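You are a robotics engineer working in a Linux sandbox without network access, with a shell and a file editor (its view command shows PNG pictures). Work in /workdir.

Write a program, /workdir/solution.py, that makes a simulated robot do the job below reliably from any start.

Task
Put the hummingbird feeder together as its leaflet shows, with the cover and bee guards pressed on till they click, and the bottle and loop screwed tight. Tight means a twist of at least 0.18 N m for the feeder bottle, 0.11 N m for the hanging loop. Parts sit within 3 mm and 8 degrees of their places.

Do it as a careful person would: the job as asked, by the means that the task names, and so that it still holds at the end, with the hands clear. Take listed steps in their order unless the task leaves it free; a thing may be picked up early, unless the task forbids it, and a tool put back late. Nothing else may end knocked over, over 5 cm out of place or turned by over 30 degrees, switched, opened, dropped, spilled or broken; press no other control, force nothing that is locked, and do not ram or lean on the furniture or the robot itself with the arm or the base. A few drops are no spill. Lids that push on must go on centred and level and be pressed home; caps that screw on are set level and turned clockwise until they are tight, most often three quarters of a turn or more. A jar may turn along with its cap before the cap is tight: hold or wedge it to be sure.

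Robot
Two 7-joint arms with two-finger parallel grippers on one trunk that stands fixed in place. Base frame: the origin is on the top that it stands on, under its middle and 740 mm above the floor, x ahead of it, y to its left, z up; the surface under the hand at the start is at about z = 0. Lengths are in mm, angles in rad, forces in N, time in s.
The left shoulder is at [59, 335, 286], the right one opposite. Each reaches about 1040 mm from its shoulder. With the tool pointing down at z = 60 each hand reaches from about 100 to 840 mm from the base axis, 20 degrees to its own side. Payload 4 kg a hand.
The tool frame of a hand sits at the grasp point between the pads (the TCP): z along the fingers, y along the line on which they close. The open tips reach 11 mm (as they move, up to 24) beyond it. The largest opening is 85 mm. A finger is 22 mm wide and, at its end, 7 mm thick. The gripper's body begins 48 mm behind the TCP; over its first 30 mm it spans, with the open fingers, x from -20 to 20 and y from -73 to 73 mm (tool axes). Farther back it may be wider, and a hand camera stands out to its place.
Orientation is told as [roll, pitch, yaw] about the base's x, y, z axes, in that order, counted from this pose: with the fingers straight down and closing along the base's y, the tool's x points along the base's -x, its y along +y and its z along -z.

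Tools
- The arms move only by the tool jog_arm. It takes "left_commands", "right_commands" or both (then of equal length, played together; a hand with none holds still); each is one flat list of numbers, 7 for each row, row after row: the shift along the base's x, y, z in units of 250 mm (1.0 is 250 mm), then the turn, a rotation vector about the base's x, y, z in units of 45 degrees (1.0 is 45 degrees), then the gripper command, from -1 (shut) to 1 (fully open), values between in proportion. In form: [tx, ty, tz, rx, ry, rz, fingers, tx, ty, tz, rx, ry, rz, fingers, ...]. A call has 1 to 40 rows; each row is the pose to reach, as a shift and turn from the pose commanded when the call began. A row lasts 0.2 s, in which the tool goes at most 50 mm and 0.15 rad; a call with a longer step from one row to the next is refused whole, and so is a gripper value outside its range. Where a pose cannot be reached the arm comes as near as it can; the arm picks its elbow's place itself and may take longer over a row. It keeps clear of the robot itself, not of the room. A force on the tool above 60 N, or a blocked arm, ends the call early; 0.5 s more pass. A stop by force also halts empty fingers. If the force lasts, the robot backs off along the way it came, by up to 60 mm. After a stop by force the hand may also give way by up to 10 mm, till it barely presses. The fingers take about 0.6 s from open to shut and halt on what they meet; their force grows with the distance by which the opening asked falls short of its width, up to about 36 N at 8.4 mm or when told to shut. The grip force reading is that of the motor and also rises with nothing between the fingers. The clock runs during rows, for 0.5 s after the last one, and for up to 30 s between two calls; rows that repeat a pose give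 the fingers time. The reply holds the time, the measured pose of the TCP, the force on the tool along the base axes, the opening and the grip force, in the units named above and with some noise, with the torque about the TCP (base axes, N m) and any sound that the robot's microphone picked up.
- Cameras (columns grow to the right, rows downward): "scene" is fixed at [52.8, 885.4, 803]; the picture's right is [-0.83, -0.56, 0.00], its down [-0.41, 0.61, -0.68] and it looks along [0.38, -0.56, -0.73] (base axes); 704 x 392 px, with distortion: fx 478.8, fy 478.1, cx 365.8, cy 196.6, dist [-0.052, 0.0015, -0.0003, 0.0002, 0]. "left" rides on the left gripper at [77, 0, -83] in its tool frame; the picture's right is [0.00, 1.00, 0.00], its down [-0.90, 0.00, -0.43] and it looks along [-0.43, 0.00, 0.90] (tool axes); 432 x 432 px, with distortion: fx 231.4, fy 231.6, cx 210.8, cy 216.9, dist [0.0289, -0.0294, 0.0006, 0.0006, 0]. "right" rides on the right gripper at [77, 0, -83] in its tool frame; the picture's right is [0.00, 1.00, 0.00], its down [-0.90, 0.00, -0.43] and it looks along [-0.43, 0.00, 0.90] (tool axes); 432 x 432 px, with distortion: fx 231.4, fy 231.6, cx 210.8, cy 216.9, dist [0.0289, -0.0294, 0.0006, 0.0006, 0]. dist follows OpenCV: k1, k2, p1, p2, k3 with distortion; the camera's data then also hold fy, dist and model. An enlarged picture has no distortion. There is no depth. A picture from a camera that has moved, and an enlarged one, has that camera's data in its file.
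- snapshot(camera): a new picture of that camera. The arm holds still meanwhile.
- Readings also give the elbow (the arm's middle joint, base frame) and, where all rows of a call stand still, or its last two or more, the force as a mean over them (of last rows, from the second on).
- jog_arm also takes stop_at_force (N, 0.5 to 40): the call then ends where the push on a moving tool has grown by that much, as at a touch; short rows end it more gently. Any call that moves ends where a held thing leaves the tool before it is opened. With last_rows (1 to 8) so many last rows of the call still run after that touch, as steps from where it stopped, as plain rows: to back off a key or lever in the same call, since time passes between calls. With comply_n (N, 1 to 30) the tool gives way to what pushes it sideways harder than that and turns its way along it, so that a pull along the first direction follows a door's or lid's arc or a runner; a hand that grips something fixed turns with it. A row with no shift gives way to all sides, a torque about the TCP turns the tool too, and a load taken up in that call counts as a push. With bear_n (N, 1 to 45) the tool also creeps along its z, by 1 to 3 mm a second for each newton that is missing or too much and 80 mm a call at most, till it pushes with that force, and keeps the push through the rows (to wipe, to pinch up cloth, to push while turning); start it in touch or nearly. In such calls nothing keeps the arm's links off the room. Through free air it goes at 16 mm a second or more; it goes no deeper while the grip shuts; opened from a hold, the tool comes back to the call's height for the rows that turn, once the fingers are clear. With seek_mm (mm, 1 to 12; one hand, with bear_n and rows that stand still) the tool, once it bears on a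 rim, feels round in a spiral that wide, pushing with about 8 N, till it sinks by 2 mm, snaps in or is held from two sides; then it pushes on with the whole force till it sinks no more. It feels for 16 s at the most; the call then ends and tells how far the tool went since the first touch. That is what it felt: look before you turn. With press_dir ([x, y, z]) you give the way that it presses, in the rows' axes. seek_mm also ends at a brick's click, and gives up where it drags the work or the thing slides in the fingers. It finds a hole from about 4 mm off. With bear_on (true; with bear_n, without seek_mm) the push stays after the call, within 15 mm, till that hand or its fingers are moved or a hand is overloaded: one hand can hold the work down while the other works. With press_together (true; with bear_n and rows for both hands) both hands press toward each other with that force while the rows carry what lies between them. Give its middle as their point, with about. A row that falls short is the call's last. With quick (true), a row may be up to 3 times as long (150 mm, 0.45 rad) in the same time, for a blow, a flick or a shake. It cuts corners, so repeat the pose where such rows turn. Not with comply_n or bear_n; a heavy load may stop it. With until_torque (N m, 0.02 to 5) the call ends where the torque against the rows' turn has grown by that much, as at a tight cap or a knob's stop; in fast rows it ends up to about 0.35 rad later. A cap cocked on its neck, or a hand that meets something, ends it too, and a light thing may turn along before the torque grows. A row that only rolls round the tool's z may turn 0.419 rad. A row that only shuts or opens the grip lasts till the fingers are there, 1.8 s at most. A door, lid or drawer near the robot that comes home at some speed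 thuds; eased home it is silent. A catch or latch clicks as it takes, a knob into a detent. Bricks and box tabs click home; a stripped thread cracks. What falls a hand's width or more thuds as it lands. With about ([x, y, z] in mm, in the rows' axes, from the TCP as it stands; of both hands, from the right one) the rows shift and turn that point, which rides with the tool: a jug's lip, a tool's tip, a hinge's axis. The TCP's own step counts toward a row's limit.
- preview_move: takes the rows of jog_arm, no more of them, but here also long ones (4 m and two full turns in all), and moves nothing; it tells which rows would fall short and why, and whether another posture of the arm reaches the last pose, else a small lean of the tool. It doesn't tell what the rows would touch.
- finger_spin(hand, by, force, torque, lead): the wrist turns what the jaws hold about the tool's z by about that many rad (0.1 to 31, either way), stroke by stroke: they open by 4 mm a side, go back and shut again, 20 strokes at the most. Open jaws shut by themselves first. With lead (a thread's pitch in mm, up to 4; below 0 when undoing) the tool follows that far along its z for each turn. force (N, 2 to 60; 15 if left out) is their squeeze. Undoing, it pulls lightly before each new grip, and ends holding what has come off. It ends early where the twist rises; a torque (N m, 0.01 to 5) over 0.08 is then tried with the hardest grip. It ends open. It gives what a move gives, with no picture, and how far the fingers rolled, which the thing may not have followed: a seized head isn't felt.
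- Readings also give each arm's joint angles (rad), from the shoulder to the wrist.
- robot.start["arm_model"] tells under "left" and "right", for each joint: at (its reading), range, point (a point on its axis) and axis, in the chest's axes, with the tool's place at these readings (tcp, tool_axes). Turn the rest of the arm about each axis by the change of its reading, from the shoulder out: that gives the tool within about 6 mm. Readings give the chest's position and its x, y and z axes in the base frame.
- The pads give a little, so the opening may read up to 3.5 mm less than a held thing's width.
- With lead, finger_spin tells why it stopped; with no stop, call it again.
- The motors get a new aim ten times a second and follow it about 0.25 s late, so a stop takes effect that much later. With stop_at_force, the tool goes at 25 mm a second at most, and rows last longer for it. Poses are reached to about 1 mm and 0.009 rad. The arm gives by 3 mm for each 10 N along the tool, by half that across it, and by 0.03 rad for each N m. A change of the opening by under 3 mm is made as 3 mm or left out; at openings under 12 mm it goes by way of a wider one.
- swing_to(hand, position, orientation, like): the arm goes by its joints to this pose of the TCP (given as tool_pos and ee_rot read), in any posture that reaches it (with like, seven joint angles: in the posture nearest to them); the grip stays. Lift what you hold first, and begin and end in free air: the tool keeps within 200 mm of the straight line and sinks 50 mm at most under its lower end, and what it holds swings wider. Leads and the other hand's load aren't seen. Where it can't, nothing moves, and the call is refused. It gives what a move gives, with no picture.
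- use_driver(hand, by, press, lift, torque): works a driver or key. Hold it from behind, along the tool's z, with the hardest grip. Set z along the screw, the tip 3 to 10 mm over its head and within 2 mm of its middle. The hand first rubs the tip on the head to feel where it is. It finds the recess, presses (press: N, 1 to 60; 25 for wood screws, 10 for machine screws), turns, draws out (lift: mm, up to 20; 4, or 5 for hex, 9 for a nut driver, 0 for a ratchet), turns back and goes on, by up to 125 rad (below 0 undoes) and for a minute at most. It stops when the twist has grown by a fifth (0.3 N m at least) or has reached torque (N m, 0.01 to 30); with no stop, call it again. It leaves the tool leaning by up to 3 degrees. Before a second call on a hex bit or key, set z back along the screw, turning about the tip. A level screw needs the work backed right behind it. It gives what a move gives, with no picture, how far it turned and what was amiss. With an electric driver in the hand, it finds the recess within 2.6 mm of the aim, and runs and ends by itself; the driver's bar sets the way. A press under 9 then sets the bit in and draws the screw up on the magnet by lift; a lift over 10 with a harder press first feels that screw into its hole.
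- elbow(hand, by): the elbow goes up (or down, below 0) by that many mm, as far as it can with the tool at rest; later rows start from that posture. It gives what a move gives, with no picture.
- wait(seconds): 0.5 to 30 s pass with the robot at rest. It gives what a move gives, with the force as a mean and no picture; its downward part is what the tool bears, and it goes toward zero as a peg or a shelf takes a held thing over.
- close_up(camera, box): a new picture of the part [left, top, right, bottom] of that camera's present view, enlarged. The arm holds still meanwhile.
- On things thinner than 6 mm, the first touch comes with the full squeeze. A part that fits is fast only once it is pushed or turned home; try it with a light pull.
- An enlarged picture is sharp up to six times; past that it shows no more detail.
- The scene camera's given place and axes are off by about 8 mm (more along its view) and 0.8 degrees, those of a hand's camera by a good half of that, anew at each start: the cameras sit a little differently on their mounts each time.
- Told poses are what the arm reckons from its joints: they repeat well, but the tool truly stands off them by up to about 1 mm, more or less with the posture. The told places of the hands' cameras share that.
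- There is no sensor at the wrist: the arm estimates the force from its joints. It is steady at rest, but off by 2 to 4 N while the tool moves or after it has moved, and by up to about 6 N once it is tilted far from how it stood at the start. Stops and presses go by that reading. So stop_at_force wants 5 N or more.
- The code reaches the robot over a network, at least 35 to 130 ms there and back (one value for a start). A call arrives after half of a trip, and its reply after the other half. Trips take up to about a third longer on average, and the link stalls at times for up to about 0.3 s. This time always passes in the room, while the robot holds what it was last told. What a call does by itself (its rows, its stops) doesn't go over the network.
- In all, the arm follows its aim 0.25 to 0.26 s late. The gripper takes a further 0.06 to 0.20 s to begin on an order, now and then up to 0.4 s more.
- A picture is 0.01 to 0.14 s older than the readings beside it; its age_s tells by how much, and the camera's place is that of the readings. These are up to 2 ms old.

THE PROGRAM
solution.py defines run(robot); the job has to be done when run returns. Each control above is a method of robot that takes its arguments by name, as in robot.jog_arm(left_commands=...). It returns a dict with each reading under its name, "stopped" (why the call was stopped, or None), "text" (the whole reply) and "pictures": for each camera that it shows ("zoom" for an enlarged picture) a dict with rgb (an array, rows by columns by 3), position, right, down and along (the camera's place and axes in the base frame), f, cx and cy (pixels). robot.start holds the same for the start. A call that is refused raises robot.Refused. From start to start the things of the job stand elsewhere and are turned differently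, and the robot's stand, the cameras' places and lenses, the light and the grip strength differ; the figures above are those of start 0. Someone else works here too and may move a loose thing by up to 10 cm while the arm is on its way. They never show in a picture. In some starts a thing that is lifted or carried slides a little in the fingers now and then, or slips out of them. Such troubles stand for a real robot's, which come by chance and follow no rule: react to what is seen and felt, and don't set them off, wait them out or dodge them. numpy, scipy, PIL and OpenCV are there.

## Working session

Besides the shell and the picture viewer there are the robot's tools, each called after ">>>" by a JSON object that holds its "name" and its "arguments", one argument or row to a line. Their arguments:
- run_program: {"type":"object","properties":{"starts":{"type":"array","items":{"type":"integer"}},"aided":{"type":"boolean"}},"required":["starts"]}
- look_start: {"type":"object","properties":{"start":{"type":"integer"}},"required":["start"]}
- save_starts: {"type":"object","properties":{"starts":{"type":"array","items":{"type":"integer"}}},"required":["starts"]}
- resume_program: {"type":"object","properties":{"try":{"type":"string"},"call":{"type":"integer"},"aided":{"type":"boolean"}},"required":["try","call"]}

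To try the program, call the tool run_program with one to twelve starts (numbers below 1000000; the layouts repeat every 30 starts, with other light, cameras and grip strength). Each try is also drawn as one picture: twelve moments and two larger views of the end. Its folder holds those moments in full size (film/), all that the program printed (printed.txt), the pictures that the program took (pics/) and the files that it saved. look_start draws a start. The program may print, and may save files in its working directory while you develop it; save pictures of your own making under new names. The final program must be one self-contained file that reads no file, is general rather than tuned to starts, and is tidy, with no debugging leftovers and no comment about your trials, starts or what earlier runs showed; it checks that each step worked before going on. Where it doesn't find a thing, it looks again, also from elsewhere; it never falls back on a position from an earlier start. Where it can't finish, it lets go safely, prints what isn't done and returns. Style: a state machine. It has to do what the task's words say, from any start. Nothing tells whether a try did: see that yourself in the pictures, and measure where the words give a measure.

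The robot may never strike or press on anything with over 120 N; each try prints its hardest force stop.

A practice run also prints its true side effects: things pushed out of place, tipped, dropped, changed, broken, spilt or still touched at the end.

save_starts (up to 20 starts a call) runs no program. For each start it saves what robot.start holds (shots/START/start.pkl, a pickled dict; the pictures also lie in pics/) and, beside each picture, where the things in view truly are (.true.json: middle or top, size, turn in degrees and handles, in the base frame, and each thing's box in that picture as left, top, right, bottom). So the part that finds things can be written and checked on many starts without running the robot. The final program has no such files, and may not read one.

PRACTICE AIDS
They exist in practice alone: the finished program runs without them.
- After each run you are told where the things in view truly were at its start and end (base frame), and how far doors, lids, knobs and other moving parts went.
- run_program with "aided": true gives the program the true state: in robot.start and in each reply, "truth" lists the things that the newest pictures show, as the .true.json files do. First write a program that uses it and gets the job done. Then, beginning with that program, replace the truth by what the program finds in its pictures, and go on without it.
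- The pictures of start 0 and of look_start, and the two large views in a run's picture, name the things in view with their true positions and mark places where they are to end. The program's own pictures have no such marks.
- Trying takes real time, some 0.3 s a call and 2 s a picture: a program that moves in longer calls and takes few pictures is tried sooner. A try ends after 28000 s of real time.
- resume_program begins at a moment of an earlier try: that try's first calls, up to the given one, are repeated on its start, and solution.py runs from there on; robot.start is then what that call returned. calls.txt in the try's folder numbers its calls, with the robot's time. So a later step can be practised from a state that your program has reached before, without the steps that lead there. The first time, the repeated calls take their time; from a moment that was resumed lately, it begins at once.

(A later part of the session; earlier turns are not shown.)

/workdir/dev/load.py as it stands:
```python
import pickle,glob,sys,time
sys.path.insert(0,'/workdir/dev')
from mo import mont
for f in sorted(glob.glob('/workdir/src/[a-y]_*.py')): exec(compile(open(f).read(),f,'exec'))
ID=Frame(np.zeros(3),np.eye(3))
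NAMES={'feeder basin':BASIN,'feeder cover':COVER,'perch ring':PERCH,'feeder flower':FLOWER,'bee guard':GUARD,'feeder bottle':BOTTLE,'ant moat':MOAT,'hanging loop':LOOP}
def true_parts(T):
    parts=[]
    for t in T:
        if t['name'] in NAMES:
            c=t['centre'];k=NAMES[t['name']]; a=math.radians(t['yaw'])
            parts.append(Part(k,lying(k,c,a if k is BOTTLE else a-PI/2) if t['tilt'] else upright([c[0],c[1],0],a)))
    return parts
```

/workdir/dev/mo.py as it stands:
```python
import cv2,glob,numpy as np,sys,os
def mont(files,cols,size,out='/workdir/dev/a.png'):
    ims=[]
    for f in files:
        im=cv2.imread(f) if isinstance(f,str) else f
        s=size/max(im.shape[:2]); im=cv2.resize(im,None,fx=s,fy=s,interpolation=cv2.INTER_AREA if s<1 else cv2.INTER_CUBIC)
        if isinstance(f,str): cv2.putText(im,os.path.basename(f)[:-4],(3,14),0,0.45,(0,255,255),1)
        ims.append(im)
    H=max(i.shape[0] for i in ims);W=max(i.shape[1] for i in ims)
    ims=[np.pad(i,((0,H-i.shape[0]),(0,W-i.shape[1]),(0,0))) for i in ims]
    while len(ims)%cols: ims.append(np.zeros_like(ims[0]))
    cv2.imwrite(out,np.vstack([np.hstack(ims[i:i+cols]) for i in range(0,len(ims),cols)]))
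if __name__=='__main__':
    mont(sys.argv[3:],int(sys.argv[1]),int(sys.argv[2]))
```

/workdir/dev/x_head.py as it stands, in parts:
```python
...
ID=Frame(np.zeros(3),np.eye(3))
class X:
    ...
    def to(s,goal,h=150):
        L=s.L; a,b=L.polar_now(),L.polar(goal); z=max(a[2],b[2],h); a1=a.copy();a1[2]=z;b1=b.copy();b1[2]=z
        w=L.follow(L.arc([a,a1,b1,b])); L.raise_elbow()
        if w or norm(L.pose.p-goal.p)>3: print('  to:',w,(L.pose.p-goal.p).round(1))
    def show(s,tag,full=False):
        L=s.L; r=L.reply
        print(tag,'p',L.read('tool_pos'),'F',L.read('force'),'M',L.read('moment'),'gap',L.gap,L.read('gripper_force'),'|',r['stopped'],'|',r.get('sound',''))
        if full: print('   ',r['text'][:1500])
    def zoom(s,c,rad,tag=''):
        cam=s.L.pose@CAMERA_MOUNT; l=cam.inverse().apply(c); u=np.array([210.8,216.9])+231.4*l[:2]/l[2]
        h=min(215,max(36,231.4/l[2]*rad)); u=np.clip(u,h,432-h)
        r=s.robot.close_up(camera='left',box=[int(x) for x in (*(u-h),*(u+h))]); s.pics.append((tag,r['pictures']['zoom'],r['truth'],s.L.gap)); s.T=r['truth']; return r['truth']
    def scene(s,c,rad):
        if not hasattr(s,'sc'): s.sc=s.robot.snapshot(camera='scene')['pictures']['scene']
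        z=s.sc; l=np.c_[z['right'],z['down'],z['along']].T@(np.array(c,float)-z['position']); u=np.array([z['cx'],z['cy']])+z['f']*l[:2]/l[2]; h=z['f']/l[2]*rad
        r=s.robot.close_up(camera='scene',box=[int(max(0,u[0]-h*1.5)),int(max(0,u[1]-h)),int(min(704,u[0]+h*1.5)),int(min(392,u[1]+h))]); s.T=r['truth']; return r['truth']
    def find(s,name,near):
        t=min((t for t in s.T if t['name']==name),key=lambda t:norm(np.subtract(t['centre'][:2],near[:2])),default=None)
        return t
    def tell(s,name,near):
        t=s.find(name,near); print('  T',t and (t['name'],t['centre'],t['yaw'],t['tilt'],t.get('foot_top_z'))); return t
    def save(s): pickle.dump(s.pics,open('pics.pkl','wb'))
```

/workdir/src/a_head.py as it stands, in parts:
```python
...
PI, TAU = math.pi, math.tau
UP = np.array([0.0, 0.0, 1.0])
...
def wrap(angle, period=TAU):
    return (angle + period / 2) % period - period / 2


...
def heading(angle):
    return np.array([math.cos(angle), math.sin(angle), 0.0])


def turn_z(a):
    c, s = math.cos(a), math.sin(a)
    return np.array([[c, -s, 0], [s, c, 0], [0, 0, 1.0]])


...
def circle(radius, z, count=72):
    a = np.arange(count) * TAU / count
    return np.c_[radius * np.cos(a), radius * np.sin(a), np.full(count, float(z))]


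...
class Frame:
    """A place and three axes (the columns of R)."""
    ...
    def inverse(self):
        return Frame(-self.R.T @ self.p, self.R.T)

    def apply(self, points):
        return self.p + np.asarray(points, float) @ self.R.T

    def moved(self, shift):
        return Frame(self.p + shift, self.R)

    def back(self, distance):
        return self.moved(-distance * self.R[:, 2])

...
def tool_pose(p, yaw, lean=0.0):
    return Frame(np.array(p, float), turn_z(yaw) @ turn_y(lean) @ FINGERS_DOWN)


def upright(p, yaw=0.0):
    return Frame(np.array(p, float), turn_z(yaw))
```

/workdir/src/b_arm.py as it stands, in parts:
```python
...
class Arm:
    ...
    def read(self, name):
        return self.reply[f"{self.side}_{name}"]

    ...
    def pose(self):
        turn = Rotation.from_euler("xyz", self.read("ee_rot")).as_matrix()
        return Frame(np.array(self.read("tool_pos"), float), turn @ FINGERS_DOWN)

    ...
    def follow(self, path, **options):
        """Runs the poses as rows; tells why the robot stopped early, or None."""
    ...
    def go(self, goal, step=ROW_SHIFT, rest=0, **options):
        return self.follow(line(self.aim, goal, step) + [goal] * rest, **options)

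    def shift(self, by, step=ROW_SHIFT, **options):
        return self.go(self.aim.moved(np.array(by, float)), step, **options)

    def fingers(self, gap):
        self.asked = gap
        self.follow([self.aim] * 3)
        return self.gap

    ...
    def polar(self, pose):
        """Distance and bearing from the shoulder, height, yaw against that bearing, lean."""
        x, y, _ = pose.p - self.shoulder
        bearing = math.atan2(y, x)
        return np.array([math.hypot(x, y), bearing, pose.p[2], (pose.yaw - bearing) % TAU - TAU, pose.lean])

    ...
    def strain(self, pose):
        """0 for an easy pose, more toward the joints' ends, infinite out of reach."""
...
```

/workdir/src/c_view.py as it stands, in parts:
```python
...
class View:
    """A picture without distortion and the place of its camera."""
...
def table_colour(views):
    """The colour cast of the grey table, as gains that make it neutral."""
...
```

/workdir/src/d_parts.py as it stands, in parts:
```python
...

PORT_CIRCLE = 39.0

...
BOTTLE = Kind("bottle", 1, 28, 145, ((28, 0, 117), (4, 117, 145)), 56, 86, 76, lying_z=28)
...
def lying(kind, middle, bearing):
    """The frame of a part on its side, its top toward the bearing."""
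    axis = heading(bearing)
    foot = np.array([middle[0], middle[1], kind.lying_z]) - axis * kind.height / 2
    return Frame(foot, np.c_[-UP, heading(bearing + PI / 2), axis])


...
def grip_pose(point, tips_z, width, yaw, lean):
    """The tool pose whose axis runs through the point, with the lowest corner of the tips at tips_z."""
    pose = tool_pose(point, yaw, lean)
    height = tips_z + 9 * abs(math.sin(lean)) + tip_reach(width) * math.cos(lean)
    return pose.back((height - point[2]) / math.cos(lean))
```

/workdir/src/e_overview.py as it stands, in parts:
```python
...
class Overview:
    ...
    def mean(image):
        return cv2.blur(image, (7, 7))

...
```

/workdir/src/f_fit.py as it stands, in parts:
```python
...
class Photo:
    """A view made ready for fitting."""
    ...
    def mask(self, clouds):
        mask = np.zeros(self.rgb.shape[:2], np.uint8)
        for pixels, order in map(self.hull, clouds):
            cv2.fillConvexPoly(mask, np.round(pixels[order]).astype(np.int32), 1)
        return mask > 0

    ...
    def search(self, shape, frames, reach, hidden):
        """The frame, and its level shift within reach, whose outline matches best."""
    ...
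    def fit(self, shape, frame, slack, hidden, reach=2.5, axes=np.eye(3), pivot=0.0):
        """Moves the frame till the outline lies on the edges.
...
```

View /workdir/dev/a.png

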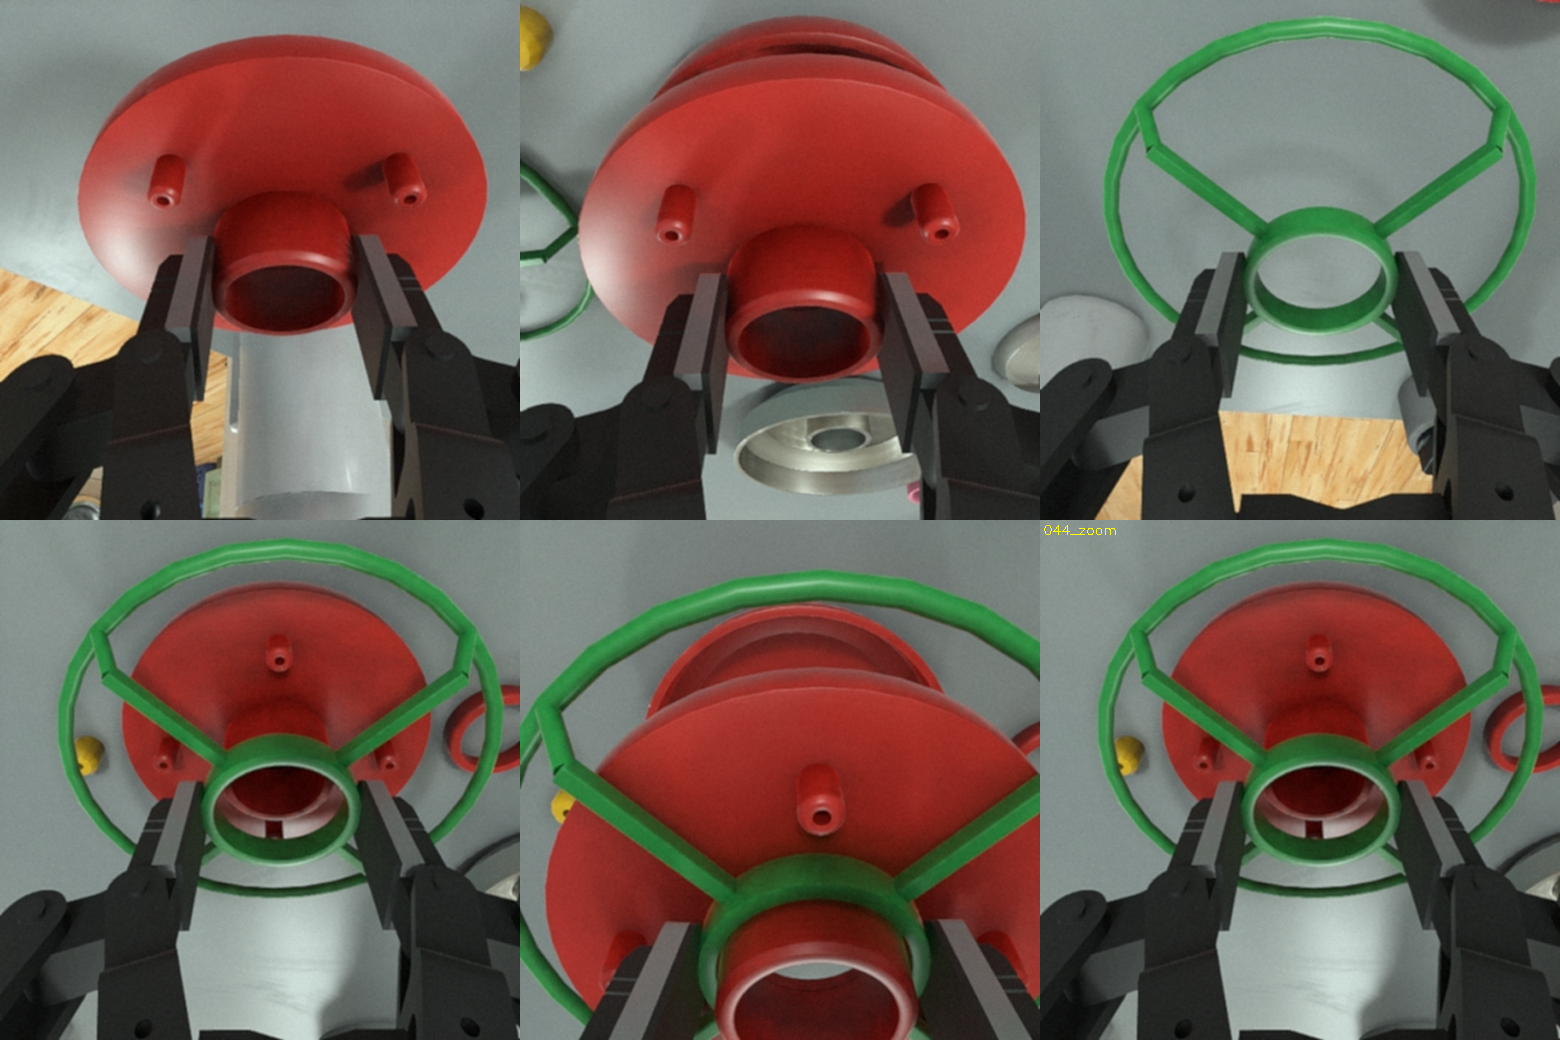

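```bash
cd /workdir; python3 - <<'EOF'
p='/workdir/src/d_parts.py'; s=open(p).read()
s=s.replace('PORT_CIRCLE = 39.0','''PORT_CIRCLE = 41.0


def lathe(*profile, at=(0, 0, 0), count=48):
    """The corners of a turned piece, from pairs of radius and height."""
    return np.vstack([circle(radius, z, count) for radius, z in profile]) + at


def spun(cue, points, count, first=0.0):
    return [(cue, points @ turn_z(first + k * TAU / count).T) for k in range(count)]


def hoop(cue, radius, thickness, count):
    section = circle(thickness, 0, 10)[:, [0, 2, 1]] + [radius, 0, 0]
    return spun(cue, np.vstack([section, section @ turn_z(TAU / count).T]), count)


def bar(inner, outer, low, high):
    return np.array([(x, y, z) for x in (inner, outer) for y in (-1.9, 1.9) for z in (low, high)])


# Each shape is a list of convex pieces with the cue that shows their edges (None: it only hides what is behind).
SHAPES = {
    "basin": [("red", lathe((45, 0), (54.5, 12), (55, 24), count=72))],
    "cover": [("red", lathe((58.9, 0), (59, 10.8), count=72)), ("red", lathe((20, 11), (20, 32))),
              ("hole", lathe((16, 33)))]
    + [piece for post in spun("red", lathe((3.7, 17), (3.7, 23), at=(PORT_CIRCLE, 0, 0), count=16), 4)
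       for piece in (post, ("hole", lathe((1.4, 24), at=[*post[1].mean(0)[:2], 0], count=16)))],
    "perch ring": [(cue, points + [0, 0, 2.6]) for cue, points in hoop("green", 71.9, 2.4, 32)]
    + spun("green", bar(22, 64, 16, 20), 4, PI / 4) + spun(None, bar(62, 74, 4, 19), 4, PI / 4)
    + [("green", lathe((24.2, 14), (24.2, 24)))],
    "flower": spun(None, lathe((8.3, 0), (8.3, 9), at=(6.8, 0, 0)), 5)
    + spun("white", lathe((8.3, 10), at=(6.8, 0, 0)), 5) + [("hole", lathe((4.55, 7)))],
    "bee guard": [("yellow", lathe((7.4, 0), (7.4, 11), (5.4, 14))), ("hole", lathe((2, 14)))],
    "bottle": [("red", lathe((24.2, 0), (24.2, 16.8))), (None, lathe((22, 17), (28.5, 30), (28.5, 96), (22, 106))),
               ("red", lathe((22, 106.2), (22, 110), (21, 111))), (None, lathe((4, 111), (4, 145)))],
    "ant moat": [("blue", lathe((23.8, 0), (26.9, 21.3), (26, 22.2))), ("hole", lathe((4.5, 22)))],
    "hanging loop": [("black", lathe((9.9, 0), (9.9, 16.4)))]
    + [(cue, points[:, [2, 0, 1]] + [0, 0, 27.9]) for cue, points in hoop("black", 11, 2.9, 16)],
}''')
open(p,'w').write(s)
EOF
cat > dev/mk.sh <<'EOF'
#!/bin/bash
cd /workdir; cat src/a_head.py src/b_arm.py src/c_view.py src/d_parts.py src/f_fit.py dev/x_head.py $1 > solution.py
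EOF
python3 - <<'EOF'
import pickle
p,R=pickle.load(open('/workdir/dev/E0.pkl','rb'))
open('/workdir/dev/x_head.py','a').write('''
    def photo(s,c,rad,tag=''):
        s.zoom(np.array(c,float),rad,tag); v=View(s.pics[-1][1],E0,s.L.gap); s.ph=Photo(v,GAINS); s.bias=v.tool.p-s.L.aim.p; return s.ph
    def loc(s,name,fr,slack=(3,3,0,0,0,0),reach=6,spin=0,hide=(),axes=np.eye(3),pivot=0,shape=None):
        ph=s.ph; hid=ph.hand|ph.mask([f.apply(p) for n,f in hide for c,p in SHAPES[n]]); sh=shape or SHAPES[name]
        if reach: fr=ph.search(sh,[Frame(fr.p,fr.R@turn_z(a)) for a in (np.arange(8)*spin/8 if spin else [0])],reach,hid)
        f=ph.fit(sh,fr,slack,hid,axes=axes,pivot=pivot); print('  V',name,f.frame.p.round(2),'axis',f.frame.R[:,2].round(3),'yaw %%.1f sup %%.2f len %%d'%%(math.degrees(f.frame.yaw),f.support,f.length),f.doubt[:3].round(2)); return f.frame
def heard(L): return [l[:40] for l in L.reply['text'].split('\\n') if not l.startswith(('left','right','chest','t:'))]
E0=Frame(np.array(%r),np.array(%r))
'''%(p.tolist(),R.tolist()))
EOF
python3 - <<'EOF'
exec(open('/workdir/dev/load.py').read())
P=pickle.load(open('/workdir/runs/012_start0/pics.pkl','rb'))
g=table_colour([View(p[1],ID) for p in P[:15]]); open('/workdir/dev/x_head.py','a').write('GAINS=np.float32(%r)\n'%g.tolist()); print(g)
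EOF
sed -i "s/'|',r\['stopped'\],'|',r.get('sound','')/heard(L)/" dev/x_head.py
cat > dev/x3.py <<'EOF'
def run(robot):
    x=X(robot); L=x.L; S=np.array([402,80,0.]); L.asked=62
    x.photo(S+UP*30,70); C=x.loc('cover',upright(S+UP*17,math.radians(-93)),(3,3,0,0,0,.1))
    c=np.array([263,168,0.]); yaw=math.radians(-84-90); lean=-0.15
    g=grip_pose(c+UP*20,18,48,yaw,lean)
    x.to(g.back(100),200); x.photo(c+UP*10,90,'perch'); F=x.loc('perch ring',upright(c,math.radians(-84)),(3,3,0,0,0,.1)); g=grip_pose(F.p+UP*20,18,48,yaw,lean)
    L.go(g.back(25)); L.go(g,step=5,stop_at_force=8); L.fingers(0); x.show('grip'); H=L.aim.inverse()@F; L.shift([0,0,100])
    g2=upright(C.p+UP*27,C.yaw)@H.inverse(); x.to(g2,150); x.photo(C.p+UP*40,90,'perch over')
    F=x.loc('perch ring',x.ph.view.tool@H,(2,2,2,.05,.05,.05),0,pivot=19); C=x.loc('cover',C,(3,3,0,0,0,.1),hide=[('perch ring',F)])
    L.go(L.aim.moved(np.r_[(C.p-F.p)[:2],0])); L.go(L.aim.moved(-UP*24),step=2,stop_at_force=6); x.show('low'); L.fingers(54); L.shift([0,0,80]); x.photo(S+UP*30,90,'perch on'); x.tell('perch ring',S)
    F=x.loc('perch ring',upright(C.p-UP*3,C.yaw),(2,2,2,.05,.05,.1),0,pivot=19)
    fl=[np.array(p+[0.]) for p in ([408,285],[542,130],[521,35],[351,486])]
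    gl=[np.array(p+[0.]) for p in ([382,170],[496,330],[406,386],[406,542])]
    for name,truth,lst,tips,w,op,spin in (('flower','feeder flower',fl,4,28,44,TAU/5),('bee guard','bee guard',gl,6,15,31,0)):
      for k,c in enumerate(lst):
        a=C.yaw+k*PI/2; P=C.p+41*heading(a); yaw=wrap(a+PI,PI)-PI; L.asked=op
        g=grip_pose(c+UP*5,tips,w,-PI,0)
        x.to(g.back(50),150); x.photo(c+UP*5,30,name); F=x.loc(name,upright(c),(3,3,0,0,0,.2 if spin else 0),spin=spin); g=grip_pose(F.p+UP*5,tips,w,-PI,0).moved(-x.bias)
        L.go(g.back(15)); L.go(g,step=5,stop_at_force=8); L.fingers(0); x.show('grip'); H=L.aim.moved(x.bias).inverse()@F; L.shift([0,0,60])
        g2=grip_pose(P+UP*5,tips+41+6,w,yaw,0)
        x.to(g2,150); x.photo(P+UP*30,60,name+' over'); F=x.loc(name,x.ph.view.tool@H,(2,2,1,.03,.03,.1 if spin else 0),2,pivot=7); x.tell(truth,P)
        C=x.loc('cover',C,(3,3,0,0,0,.05),0,hide=[(name,F)]); P=C.p+41*heading(C.yaw+k*PI/2)
        L.go(L.aim.moved(np.r_[(P-F.p)[:2],0])); z0=L.aim.p[2]-F.p[2]
        L.go(L.aim.moved(UP*((32 if spin else 30)-F.p[2])),step=2,stop_at_force=6); x.show('low'); print('foot',L.pose.p[2]-z0)
        if not spin:
            if k%2:
                L.fingers(22); L.shift([0,0,20]); L.fingers(0); L.shift([0,0,-20],step=2,stop_at_force=6); x.show('touch')
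            for n in (10,15,20,30):
                L.follow([L.aim]*4,bear_n=n); L.aim=L.pose; x.show('bear%d'%n)
                if heard(L): break
        if spin or not k%2: L.fingers(w+7)
        L.shift([0,0,50]); x.photo(P+UP*20,35,name+' on'); x.tell(truth,P)
        x.loc(name,Frame(np.r_[P[:2],28 if spin else 35],F.R),(.3,.3,3,0,0,.2 if spin else 0),0)
    x.save()
EOF
dev/mk.sh dev/x3.py
```

```text
[1.0497077  0.9604938  0.99404764]
```

>>> {"name": "resume_program", "arguments": {
  "try": "010_start0",
  "call": 40,
  "aided": true
}}

```text
start 0: the program ran to its end; ended at 242 s after 139 calls; force stops 0; side effects: none; picture: runs/013_start0/film.png
truly, at the start (base frame, mm): feeder basin middle [289.0, 342.0, 12.0], turned -92.0 degrees; perch ring middle [263.0, 168.0, 12.0], turned -84.0 degrees; feeder flower middle [351.0, 486.0, 5.0], turned -149.0 degrees; feeder flower middle [408.0, 285.0, 5.0], turned -116.0 degrees; feeder flower middle [521.0, 35.0, 5.0], turned 140.0 degrees; feeder flower middle [542.0, 130.0, 5.0], turned 59.0 degrees; ant moat middle [479.0, 519.0, 11.0], turned -110.0 degrees; feeder cover middle [196.0, 485.0, 17.0], turned -93.0 degrees; bee guard middle [406.0, 542.0, 7.0], turned 133.0 degrees; bee guard middle [406.0, 386.0, 7.0], turned -103.0 degrees; bee guard middle [496.0, 330.0, 7.0], turned 160.0 degrees; bee guard middle [382.0, 170.0, 7.0], turned -14.0 degrees; feeder bottle middle [407.0, 631.0, 28.0], turned 27.0 degrees; hanging loop middle [461.0, 219.0, 10.0], turned 10.0 degrees; feeder leaflet middle [634.0, 460.0, 133.0], turned -90.0 degrees; sealing ring middle [385.0, -20.0, 5.0], turned -90.0 degrees
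truly, at the end (base frame, mm): feeder basin middle [402.0, 80.0, 12.0], turned -93.0 degrees; perch ring middle [401.0, 79.0, 26.0], turned -93.0 degrees; feeder flower middle [360.0, 81.0, 33.0], turned -152.0 degrees; feeder flower middle [399.0, 39.0, 33.0], turned -29.0 degrees; feeder flower middle [403.0, 120.0, 33.0], turned -134.0 degrees; feeder flower middle [443.0, 77.0, 33.0], turned 58.0 degrees; ant moat middle [479.0, 519.0, 11.0], turned -110.0 degrees; feeder cover middle [402.0, 80.0, 34.0], turned -93.0 degrees; bee guard middle [361.0, 82.0, 42.0], turned 126.0 degrees; bee guard middle [404.0, 120.0, 42.0], turned -16.0 degrees; bee guard middle [442.0, 77.0, 42.0], turned 156.0 degrees; bee guard middle [399.0, 39.0, 42.0], turned 67.0 degrees; feeder bottle middle [407.0, 631.0, 28.0], turned 27.0 degrees; hanging loop middle [461.0, 219.0, 10.0], turned 10.0 degrees; sealing ring middle [385.0, -20.0, 5.0], turned -90.0 degrees; fountain bowl middle [265.0, -85.0, 14.0], turned -90.0 degrees
6, 0.15, 0.17] gap 0.0 26.3 ['heard: snap']
  T ('bee guard', [442.0, 78.0, 42.0], 157.0, 0, [35.0, 49.0])
  V bee guard [441.56  78.52  34.46] axis [0.007 0.002 1.   ] yaw -3.3 sup 0.96 len 65 [0.23 0.05 0.44]
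  V bee guard [405.03 386.98   0.  ] axis [0. 0. 1.] yaw -0.0 sup 0.96 len 65 [0.05 0.05 0.  ]
grip p [405.7, 386.3, 30.7] F [0.4, -0.9, 1.2] M [0.27, -0.01, 0.14] gap 14.8 35.9 []
  V bee guard [401.85 122.22  46.43] axis [-0.    -0.008  1.   ] yaw 87.1 sup 0.95 len 37 [0.18 0.54 0.77]
  T ('bee guard', [402.0, 122.0, 53.0], -16.0, 0, [46.0, 60.0])
  V cover [400.95  80.27  17.  ] axis [0. 0. 1.] yaw -92.7 sup 0.74 len 173 [0.08 0.07 0.  ]
low p [403.4, 120.9, 69.8] F [-0.3, 1.1, -0.6] M [-0.09, -0.02, 0.23] gap 14.8 36.1 ['stopped in row 7 (left hand): the force ']
foot 38.800574204156
bear10 p [404.0, 120.4, 66.8] F [-3.0, 3.1, 12.0] M [-0.24, 0.01, 0.21] gap 14.8 36.1 []
bear15 p [404.0, 120.4, 66.7] F [-4.1, 3.8, 16.8] M [-0.23, 0.05, 0.21] gap 14.8 35.6 []
bear20 p [403.8, 120.4, 65.8] F [-4.7, 4.4, 19.6] M [-0.21, 0.08, 0.27] gap 14.8 36.1 ['heard: snap']
  T ('bee guard', [404.0, 120.0, 42.0], -16.0, 0, [35.0, 49.0])
  V bee guard [403.79 121.31  34.96] axis [-0.    -0.008  1.   ] yaw 87.1 sup 0.84 len 57 [0.06 0.25 0.47]
  V bee guard [405.7  542.65   0.  ] axis [0. 0. 1.] yaw -0.0 sup 0.94 len 64 [0.05 0.05 0.  ]
grip p [405.6, 542.5, 30.1] F [0.4, 0.0, -0.1] M [0.15, 0.05, 0.23] gap 14.8 35.4 []
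  V bee guard [359.49  83.53  46.73] axis [-0.001  0.     1.   ] yaw -3.0 sup 0.61 len 24 [0.56 0.18 0.79]
  T ('bee guard', [360.0, 83.0, 54.0], 130.0, 0, [47.0, 61.0])
  V cover [401.43  80.51  17.  ] axis [0. 0. 1.] yaw -92.5 sup 0.82 len 211 [0.05 0.04 0.  ]
low p [360.5, 80.9, 70.0] F [0.9, 1.1, -0.2] M [-0.09, 0.2, 0.27] gap 14.8 36.1 ['stopped in row 7 (left hand): the force ']
foot 39.29726539209401
touch p [361.6, 80.9, 74.1] F [0.2, 1.3, 1.4] M [-0.08, 0.0, 0.24] gap 0.0 26.0 ['stopped in row 10 (left hand): the force']
bear10 p [361.9, 80.6, 73.8] F [-0.3, 1.6, 9.9] M [-0.07, 0.03, 0.21] gap 0.0 25.7 []
bear15 p [362.0, 80.5, 73.6] F [-1.4, 2.5, 14.9] M [-0.04, 0.07, 0.21] gap 0.0 26.2 []
bear20 p [362.2, 80.1, 73.4] F [-2.5, 3.1, 21.2] M [0.0, 0.11, 0.23] gap 0.0 25.7 []
bear30 p [362.0, 80.1, 72.3] F [-3.9, 4.9, 29.1] M [0.01, 0.21, 0.17] gap 0.0 25.8 ['heard: snap']
  T ('bee guard', [361.0, 82.0, 42.0], 126.0, 0, [35.0, 49.0])
  V bee guard [360.36  82.45  35.12] axis [-0.001  0.     1.   ] yaw -3.0 sup 0.93 len 63 [0.23 0.05 0.44]
```

```bash
cd /workdir; cut -c1-150 runs/013_start0/printed.txt | head -60
```

```text
  V cover [401.61  80.7   17.  ] axis [0. 0. 1.] yaw -93.0 sup 0.97 len 450 [0.04 0.04 0.  ]
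  V perch ring [262.7  168.71   0.  ] axis [0. 0. 1.] yaw -84.2 sup 0.91 len 1154 [0.04 0.04 0.  ]
grip p [265.1, 169.1, 41.2] F [-0.3, 0.1, 0.1] M [0.05, -0.04, 0.21] gap 48.8 35.5 []
  V perch ring [401.36  82.06  43.54] axis [0.01  0.002 1.   ] yaw -93.1 sup 0.87 len 774 [0.04 0.09 0.08]
  V cover [400.64  80.86  17.  ] axis [0. 0. 1.] yaw -92.9 sup 0.94 len 252 [0.09 0.11 0.  ]
low p [404.0, 79.7, 60.1] F [-0.1, 1.5, -0.2] M [-0.17, 0.13, 0.29] gap 48.8 35.9 []
  T ('perch ring', [402.0, 80.0, 26.0], -93.0, 0, [14.0, 38.0])
  V perch ring [401.86  79.8   13.92] axis [-0.005  0.002  1.   ] yaw -93.1 sup 0.80 len 954 [0.04 0.07 0.11]
  V flower [407.45 286.81   0.  ] axis [0. 0. 1.] yaw 64.1 sup 0.98 len 120 [0.04 0.04 0.  ]
grip p [407.5, 286.0, 27.5] F [1.3, 0.0, 0.3] M [0.05, 0.26, 0.23] gap 30.0 35.7 []
  V flower [398.27  40.83  47.27] axis [0.    0.008 1.   ] yaw 151.6 sup 0.55 len 53 [0.12 0.6  0.79]
  T ('feeder flower', [399.0, 40.0, 52.0], -28.0, 0, [47.0, 57.0])
  V cover [401.87  80.69  17.  ] axis [0. 0. 1.] yaw -93.0 sup 0.95 len 237 [0.04 0.04 0.  ]
low p [399.3, 39.3, 59.4] F [-0.1, -0.1, -0.6] M [-0.01, 0.17, 0.19] gap 30.0 35.8 []
foot 31.91376415817537
  T ('feeder flower', [400.0, 39.0, 33.0], -28.0, 0, [28.0, 38.0])
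  V flower [399.55  39.7   28.44] axis [0.    0.008 1.   ] yaw 151.6 sup 0.92 len 112 [0.05 0.16 0.33]
  V flower [541.35 129.89   0.  ] axis [0. 0. 1.] yaw 23.6 sup 0.98 len 117 [0.04 0.04 0.  ]
grip p [541.6, 129.1, 28.4] F [0.3, -0.6, 0.0] M [0.19, -0.09, 0.16] gap 30.0 36.0 []
  V flower [444.82  79.41  49.58] axis [0.102 0.023 0.994] yaw 17.2 sup 0.57 len 53 [0.54 0.11 0.7 ]
  T ('feeder flower', [443.0, 79.0, 52.0], 56.0, 0, [47.0, 57.0])
  V cover [401.58  80.92  17.  ] axis [0. 0. 1.] yaw -93.1 sup 0.89 len 283 [0.05 0.06 0.  ]
low p [440.7, 77.8, 69.0] F [0.6, 0.6, -0.5] M [-0.1, -0.07, 0.05] gap 30.0 35.9 ['stopped in row 6 (left hand): the force ']
foot 43.81457079747712
  T ('feeder flower', [441.0, 79.0, 42.0], 60.0, 29, [29.0, 54.0])
  V flower [442.43  78.78  33.72] axis [0.091 0.052 0.994] yaw 34.5 sup 0.28 len 35 [0.24 0.1  0.49]
  V flower [520.58  35.27   0.  ] axis [0. 0. 1.] yaw 32.2 sup 0.99 len 120 [0.04 0.04 0.  ]
grip p [520.7, 34.3, 27.9] F [-0.2, 1.3, 0.8] M [-0.15, 0.07, 0.22] gap 30.0 35.7 []
  V flower [402.48 124.99  49.54] axis [0.009 0.103 0.995] yaw 121.6 sup 0.56 len 53 [0.12 0.5  0.66]
  T ('feeder flower', [403.0, 121.0, 52.0], -133.0, 0, [47.0, 57.0])
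  V cover [401.64  80.54  17.  ] axis [0. 0. 1.] yaw -93.0 sup 0.80 len 252 [0.06 0.06 0.  ]
low p [404.8, 118.7, 68.5] F [0.2, 0.9, 1.2] M [-0.06, 0.0, 0.17] gap 30.0 35.4 ['stopped in row 6 (left hand): the force ']
foot 43.277479998960075
  T ('feeder flower', [404.0, 118.0, 41.0], -134.0, 29, [27.0, 56.0])
  V flower [403.58 121.35  35.83] axis [-0.019  0.102  0.995] yaw 137.1 sup 0.22 len 27 [0.09 0.24 0.54]
  V flower [350.97 487.41   0.  ] axis [0. 0. 1.] yaw 31.6 sup 0.99 len 119 [0.04 0.04 0.  ]
grip p [351.5, 487.4, 27.6] F [0.6, 0.0, 0.3] M [0.13, 0.2, 0.13] gap 30.0 35.9 []
  V flower [361.96  83.66  48.73] axis [0.106 0.019 0.994] yaw 26.4 sup 0.53 len 48 [0.55 0.13 0.72]
  T ('feeder flower', [359.0, 83.0, 52.0], -151.0, 0, [47.0, 57.0])
  V cover [402.1   81.23  17.  ] axis [0. 0. 1.] yaw -93.2 sup 0.83 len 203 [0.05 0.04 0.  ]
low p [359.7, 82.6, 58.2] F [1.4, 0.0, 0.1] M [0.06, 0.22, 0.17] gap 30.0 35.7 []
foot 32.16999041026881
  T ('feeder flower', [359.0, 82.0, 33.0], -152.0, 0, [28.0, 38.0])
  V flower [360.9   83.25  31.86] axis [0.105 0.023 0.994] yaw 28.3 sup 0.86 len 109 [0.16 0.05 0.33]
  V bee guard [381.57 170.8    0.  ] axis [0. 0. 1.] yaw -0.0 sup 0.94 len 64 [0.05 0.04 0.  ]
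grip p [382.5, 170.1, 31.7] F [0.7, -0.1, 1.6] M [-0.09, -0.06, 0.17] gap 14.8 36.0 []
  V bee guard [398.85  40.68  46.99] axis [-0.002  0.002  1.   ] yaw 86.8 sup 0.80 len 32 [0.17 0.58 0.76]
  T ('bee guard', [399.0, 40.0, 54.0], 73.0, 0, [47.0, 61.0])
  V cover [400.2  83.2  17. ] axis [0. 0. 1.] yaw -93.4 sup 0.88 len 228 [0.04 0.05 0.  ]
low p [397.9, 41.4, 70.3] F [-0.3, 0.7, 0.8] M [-0.06, -0.09, 0.13] gap 14.8 35.6 ['stopped in row 7 (left hand): the force ']
foot 39.85609976121878
bear10 p [397.9, 41.4, 70.2] F [-2.4, 2.6, 11.0] M [0.03, 0.01, 0.13] gap 14.8 36.2 []
bear15 p [398.2, 40.9, 69.9] F [-3.3, 2.4, 14.2] M [0.1, 0.1, 0.08] gap 14.8 36.0 []
bear20 p [399.1, 40.4, 66.0] F [-3.0, 1.3, 18.7] M [-0.04, -0.03, 0.14] gap 14.8 36.0 []
bear30 p [399.2, 39.0, 64.6] F [-5.2, 1.7, 29.6] M [-0.07, 0.11, 0.09] gap 14.8 35.9 ['heard: snap']
  T ('bee guard', [399.0, 39.0, 42.0], 68.0, 0, [35.0, 49.0])
  V bee guard [398.81  42.04  38.78] axis [-0.002  0.002  1.   ] yaw 86.8 sup 0.87 len 61 [0.06 0.25 0.43]
  V bee guard [495.83 331.12   0.  ] axis [0. 0. 1.] yaw -0.0 sup 0.99 len 67 [0.05 0.04 0.  ]
grip p [495.9, 330.4, 30.6] F [0.4, -0.4, -0.9] M [0.08, 0.12, 0.19] gap 14.8 35.8 []
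  V bee guard [440.73  81.03  47.4 ] axis [0.007 0.002 1.   ] yaw -3.3 sup 0.95 len 38 [0.53 0.14 0.72]
```

```bash
cd /workdir; tail -1 runs/013_start0/calls.txt; cat > dev/x5.py <<'EOF'
def run(robot):
    x=X(robot); L=x.L; S=np.array([402,80,0.]); L.asked=80; d=math.radians
    F=lying(BOTTLE,[407,631],d(27))
    x.to(tool_pose([420,640,150],d(27),0),200); x.photo(F.apply([0,0,60]),85,'bottle'); F=x.loc('bottle',F,(3,3,0,0,0,.1),pivot=60)
    beta=math.atan2(F.R[1,2],F.R[0,2]); lean=d(30)
    g=tool_pose(F.apply([0,0,78]),beta,lean).back(2); print(L.strain(g),L.polar(g))
    x.to(g.back(70),170); L.go(g.back(25)); L.go(g,step=5,stop_at_force=8); x.show('down'); L.fingers(0); x.show('grip'); H=L.aim.inverse()@F; L.shift([0,0,120]); x.photo(F.apply([0,0,40])+UP*120,80,'held'); x.tell('feeder bottle',F.p)
    spot=np.array([430,380,0.]); best=None
    for a in np.arange(24)*TAU/24:
        p=upright(spot,a)@H.inverse(); s=L.strain(p); print(round(L.polar(p)[3],1),round(s,1),end='; ')
        if p.R[0,2]>-0.1 and (best is None or s<best[0]): best=(s,p)
    p=best[1]; print(L.polar(p))
    x.to(p.moved(UP*30),200); x.show('over'); x.photo(spot+UP*60,70,'upright'); x.tell('feeder bottle',spot)
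    L.go(p.moved(UP*6)); L.go(p.moved(-UP*4),step=2,stop_at_force=6); x.show('set'); L.fingers(80); L.go(L.aim.back(70)); x.photo(spot+UP*60,90,'stands'); x.tell('feeder bottle',spot)
    g=tool_pose(spot+UP*103,-PI); x.to(g.back(70),220); x.photo(spot+UP*80,55,'top'); F=x.loc('bottle',upright(spot),(3,3,0,0,0,0)); g=tool_pose(F.p+UP*103,-PI).moved(-x.bias)
    L.go(g.back(30)); L.go(g,step=5,stop_at_force=8); L.fingers(0); x.show('grip'); H=L.aim.moved(x.bias).inverse()@F; L.shift([0,0,80])
    g=tool_pose(S+UP*(103+60),L.polar(upright(S))[1]-0.6); x.to(g,200); x.photo(S+UP*70,75,'over'); F=x.loc('bottle',x.ph.view.tool@H,(1,1,1,.02,.02,0),0,pivot=100); x.tell('feeder bottle',S)
    C=x.loc('cover',upright(S+UP*17,d(-93)),(3,3,0,0,0,.05),0,hide=[('bottle',F)]); L.go(L.aim.moved(np.r_[(C.p-F.p)[:2],0])); z0=L.aim.p[2]-F.p[2]
    L.shift([0,0,-28],step=2,stop_at_force=6); x.show('touch'); print('foot',L.pose.p[2]-z0); x.scene(S+UP*80,110); x.tell('feeder bottle',S)
    print(L.read('joint angles'),L.reply["left joints allow a turn about the tool's z of"])
    x.save()
EOF
dev/mk.sh dev/x5.py
```

```text
179 242.1 s close_up
```

>>> {"name": "resume_program", "arguments": {
  "try": "013_start0",
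  "call": 179,
  "aided": true
}}

```text
start 0: the program ran to its end; ended at 294 s after 29 calls; force stops 0; side effects: feeder bottle is still touched; picture: runs/014_start0/film.png
truly, at the start (base frame, mm): feeder basin middle [289.0, 342.0, 12.0], turned -92.0 degrees; perch ring middle [263.0, 168.0, 12.0], turned -84.0 degrees; feeder flower middle [351.0, 486.0, 5.0], turned -149.0 degrees; feeder flower middle [408.0, 285.0, 5.0], turned -116.0 degrees; feeder flower middle [521.0, 35.0, 5.0], turned 140.0 degrees; feeder flower middle [542.0, 130.0, 5.0], turned 59.0 degrees; ant moat middle [479.0, 519.0, 11.0], turned -110.0 degrees; feeder cover middle [196.0, 485.0, 17.0], turned -93.0 degrees; bee guard middle [406.0, 542.0, 7.0], turned 133.0 degrees; bee guard middle [406.0, 386.0, 7.0], turned -103.0 degrees; bee guard middle [496.0, 330.0, 7.0], turned 160.0 degrees; bee guard middle [382.0, 170.0, 7.0], turned -14.0 degrees; feeder bottle middle [407.0, 631.0, 28.0], turned 27.0 degrees; hanging loop middle [461.0, 219.0, 10.0], turned 10.0 degrees; feeder leaflet middle [634.0, 460.0, 133.0], turned -90.0 degrees; sealing ring middle [385.0, -20.0, 5.0], turned -90.0 degrees
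truly, at the end (base frame, mm): feeder basin middle [402.0, 79.0, 13.0], turned -92.0 degrees; perch ring middle [402.0, 79.0, 27.0], turned -93.0 degrees; feeder flower middle [360.0, 80.0, 34.0], turned -151.0 degrees; feeder flower middle [401.0, 38.0, 33.0], turned -28.0 degrees; feeder flower middle [403.0, 119.0, 34.0], turned -133.0 degrees; feeder flower middle [443.0, 77.0, 33.0], turned 59.0 degrees; ant moat middle [479.0, 519.0, 11.0], turned -110.0 degrees; feeder cover middle [402.0, 79.0, 34.0], turned -93.0 degrees; bee guard middle [361.0, 81.0, 43.0], turned 127.0 degrees; bee guard middle [404.0, 120.0, 43.0], turned -15.0 degrees; bee guard middle [443.0, 77.0, 42.0], turned 157.0 degrees; bee guard middle [400.0, 38.0, 42.0], turned 68.0 degrees; feeder bottle middle [403.0, 78.0, 119.0], turned 5.0 degrees; hanging loop middle [461.0, 219.0, 10.0], turned 10.0 degrees; sealing ring middle [385.0, -20.0, 5.0], turned -90.0 degrees; medium fountain tier middle [410.0, -120.0, 14.0], turned -90.0 degrees
  V bottle [341.87 598.69  28.  ] axis [0.893 0.451 0.   ] yaw 26.8 sup 0.95 len 191 [0.08 0.14 0.  ]
2.0973681335444345 [ 4.65606739e+02  7.12029155e-01  2.97320508e+01 -2.44160252e-01
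  5.23598776e-01]
down p [412.4, 634.4, 28.4] F [1.0, 0.3, -0.1] M [0.04, 0.22, 0.14] gap 80.0 0.0 []
grip p [412.6, 634.3, 29.0] F [0.7, 0.3, -0.1] M [-0.08, 0.05, 0.03] gap 55.6 35.4 []
  T ('feeder bottle', [406.0, 632.0, 148.0], -66.0, 90, [120.0, 177.0])
-0.1 inf; -6.2 inf; -5.9 inf; -5.6 inf; -5.4 0.0; -5.1 0.0; -4.8 0.0; -4.6 0.0; -4.3 0.0; -4.1 0.0; -3.8 0.4; -3.5 1.0; -3.3 1.3; -3.0 1.3; -2.8 1.0; -2.5 0.4; -2.2 0.1; -2.0 0.0; -1.7 0.0; -1.4 0.0; -1.2 0.0; -0.9 0.0; -0.7 inf; -0.4 inf; [ 3.72784427e+02  1.29733198e-01  7.90000000e+01 -5.10392157e+00
 -1.04719755e+00]
over p [429.1, 378.3, 108.3] F [1.5, 1.8, 1.9] M [-0.12, 0.6, 0.17] gap 55.6 35.6 []
  T ('feeder bottle', [429.0, 380.0, 101.0], -104.0, 0, [29.0, 174.0])
set p [429.7, 378.4, 79.7] F [1.8, 0.3, 3.4] M [-0.15, 0.57, 0.49] gap 55.6 35.9 ['stopped in row 5 (left hand): the force ']
  T ('feeder bottle', [429.0, 379.0, 73.0], -105.0, 0, [0.0, 145.0])
  V bottle [429.34 379.26   0.  ] axis [0. 0. 1.] yaw -0.0 sup 0.43 len 99 [0.08 0.05 0.  ]
grip p [429.8, 378.8, 103.5] F [0.5, 0.1, 0.2] M [-0.02, 0.09, 0.12] gap 55.6 35.7 []
  V bottle [400.43  81.52  61.08] axis [0.001 0.013 1.   ] yaw 109.7 sup 0.97 len 84 [0.1  0.28 0.49]
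  T ('feeder bottle', [402.0, 80.0, 132.0], 5.0, 0, [59.0, 204.0])
  V cover [401.43  79.89  17.  ] axis [0. 0. 1.] yaw -94.5 sup 0.81 len 241 [0.08 0.09 0.  ]
touch p [402.9, 78.5, 150.0] F [-0.3, 0.7, 0.6] M [-0.06, -0.16, 0.18] gap 55.2 35.4 ['stopped in row 9 (left hand): the force ']
foot 48.07727787456177
  T ('feeder bottle', [403.0, 78.0, 119.0], 5.0, 1, [46.0, 192.0])
[0.735, 0.454, 0.147, 1.827, -0.086, 0.862, -2.459] [6.283, -1.571]
```

```bash
cd /workdir; tail -1 runs/014_start0/calls.txt; python3 dev/mo.py 4 432 runs/014_start0/pics/*zoom.png
```

```text
208 293.8 s close_up
```

View /workdir/dev/a.png

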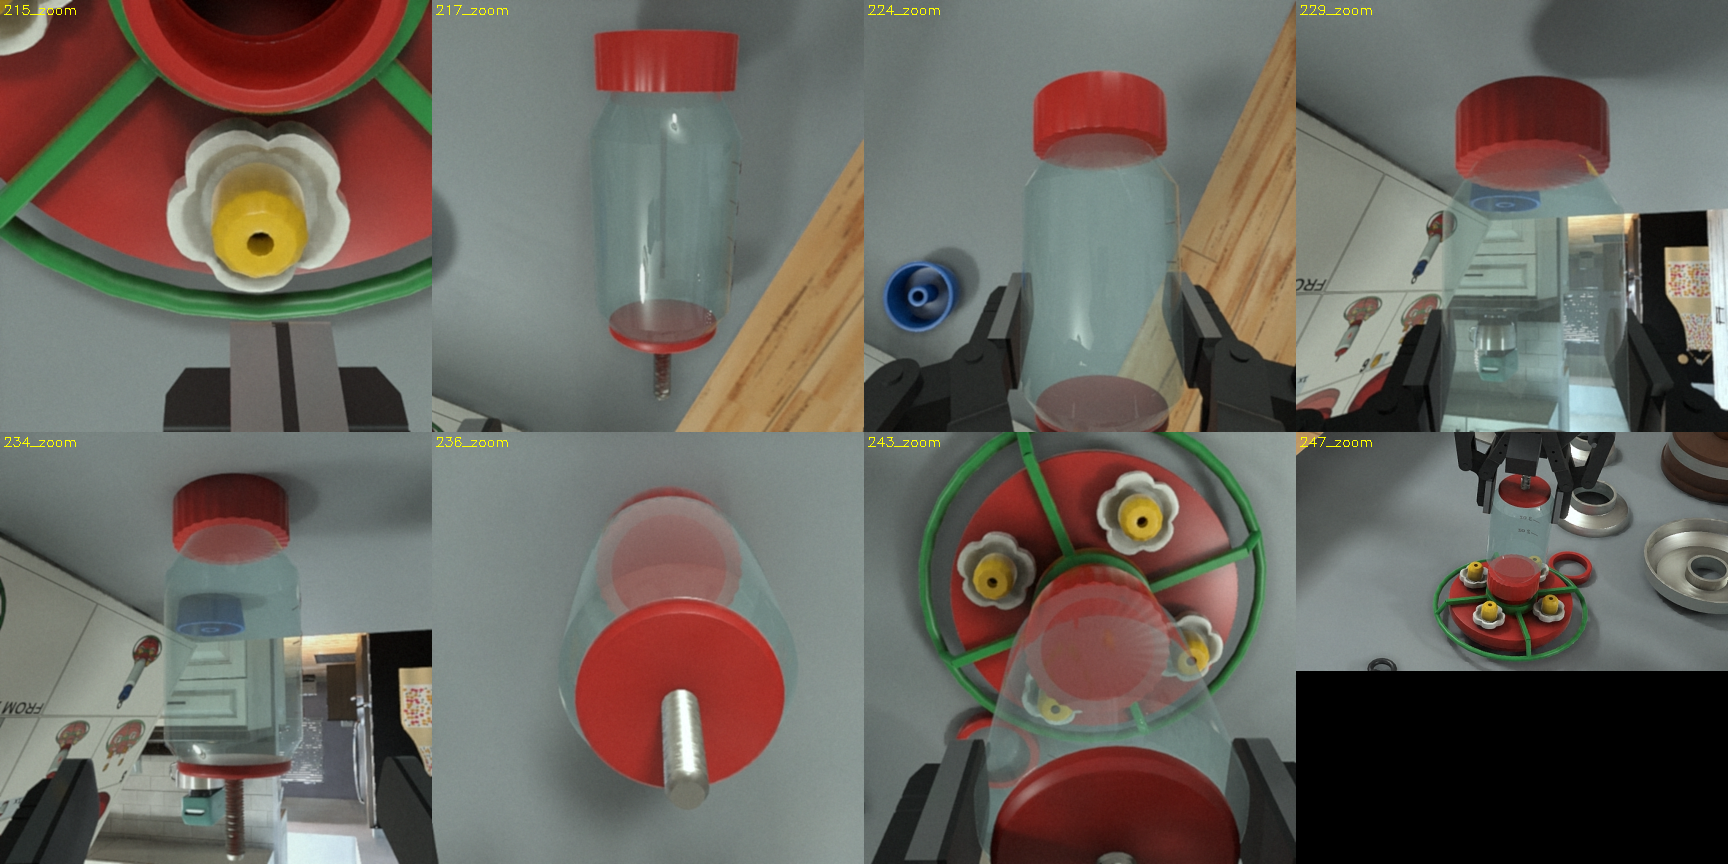

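```bash
cd /workdir; cat > dev/x6.py <<'EOF'
def run(robot):
    x=X(robot); L=x.L; S=np.array([402,80,0.]); L.asked=0
    tot=0
    for i in range(16):
        a=L.aim; path=[Frame(a.p,turn_z(-0.13*k)@a.R) for k in (1,2,3,3)]
        L.follow(path,bear_n=15); L.aim=L.pose; tot+=wrap(a.yaw-L.pose.yaw)
        x.scene(S+UP*80,110); b=x.find('feeder bottle',S); c=x.find('feeder cover',S); n=x.find('feeder basin',S)
        print('%.2f'%tot,L.read('tool_pos'),L.read('force'),L.read('moment'),heard(L),b['yaw'],b['foot_top_z'][0],b['tilt'],c['yaw'],c['centre'],n and n['yaw'])
EOF
dev/mk.sh dev/x6.py
```

```text
(no output)
```

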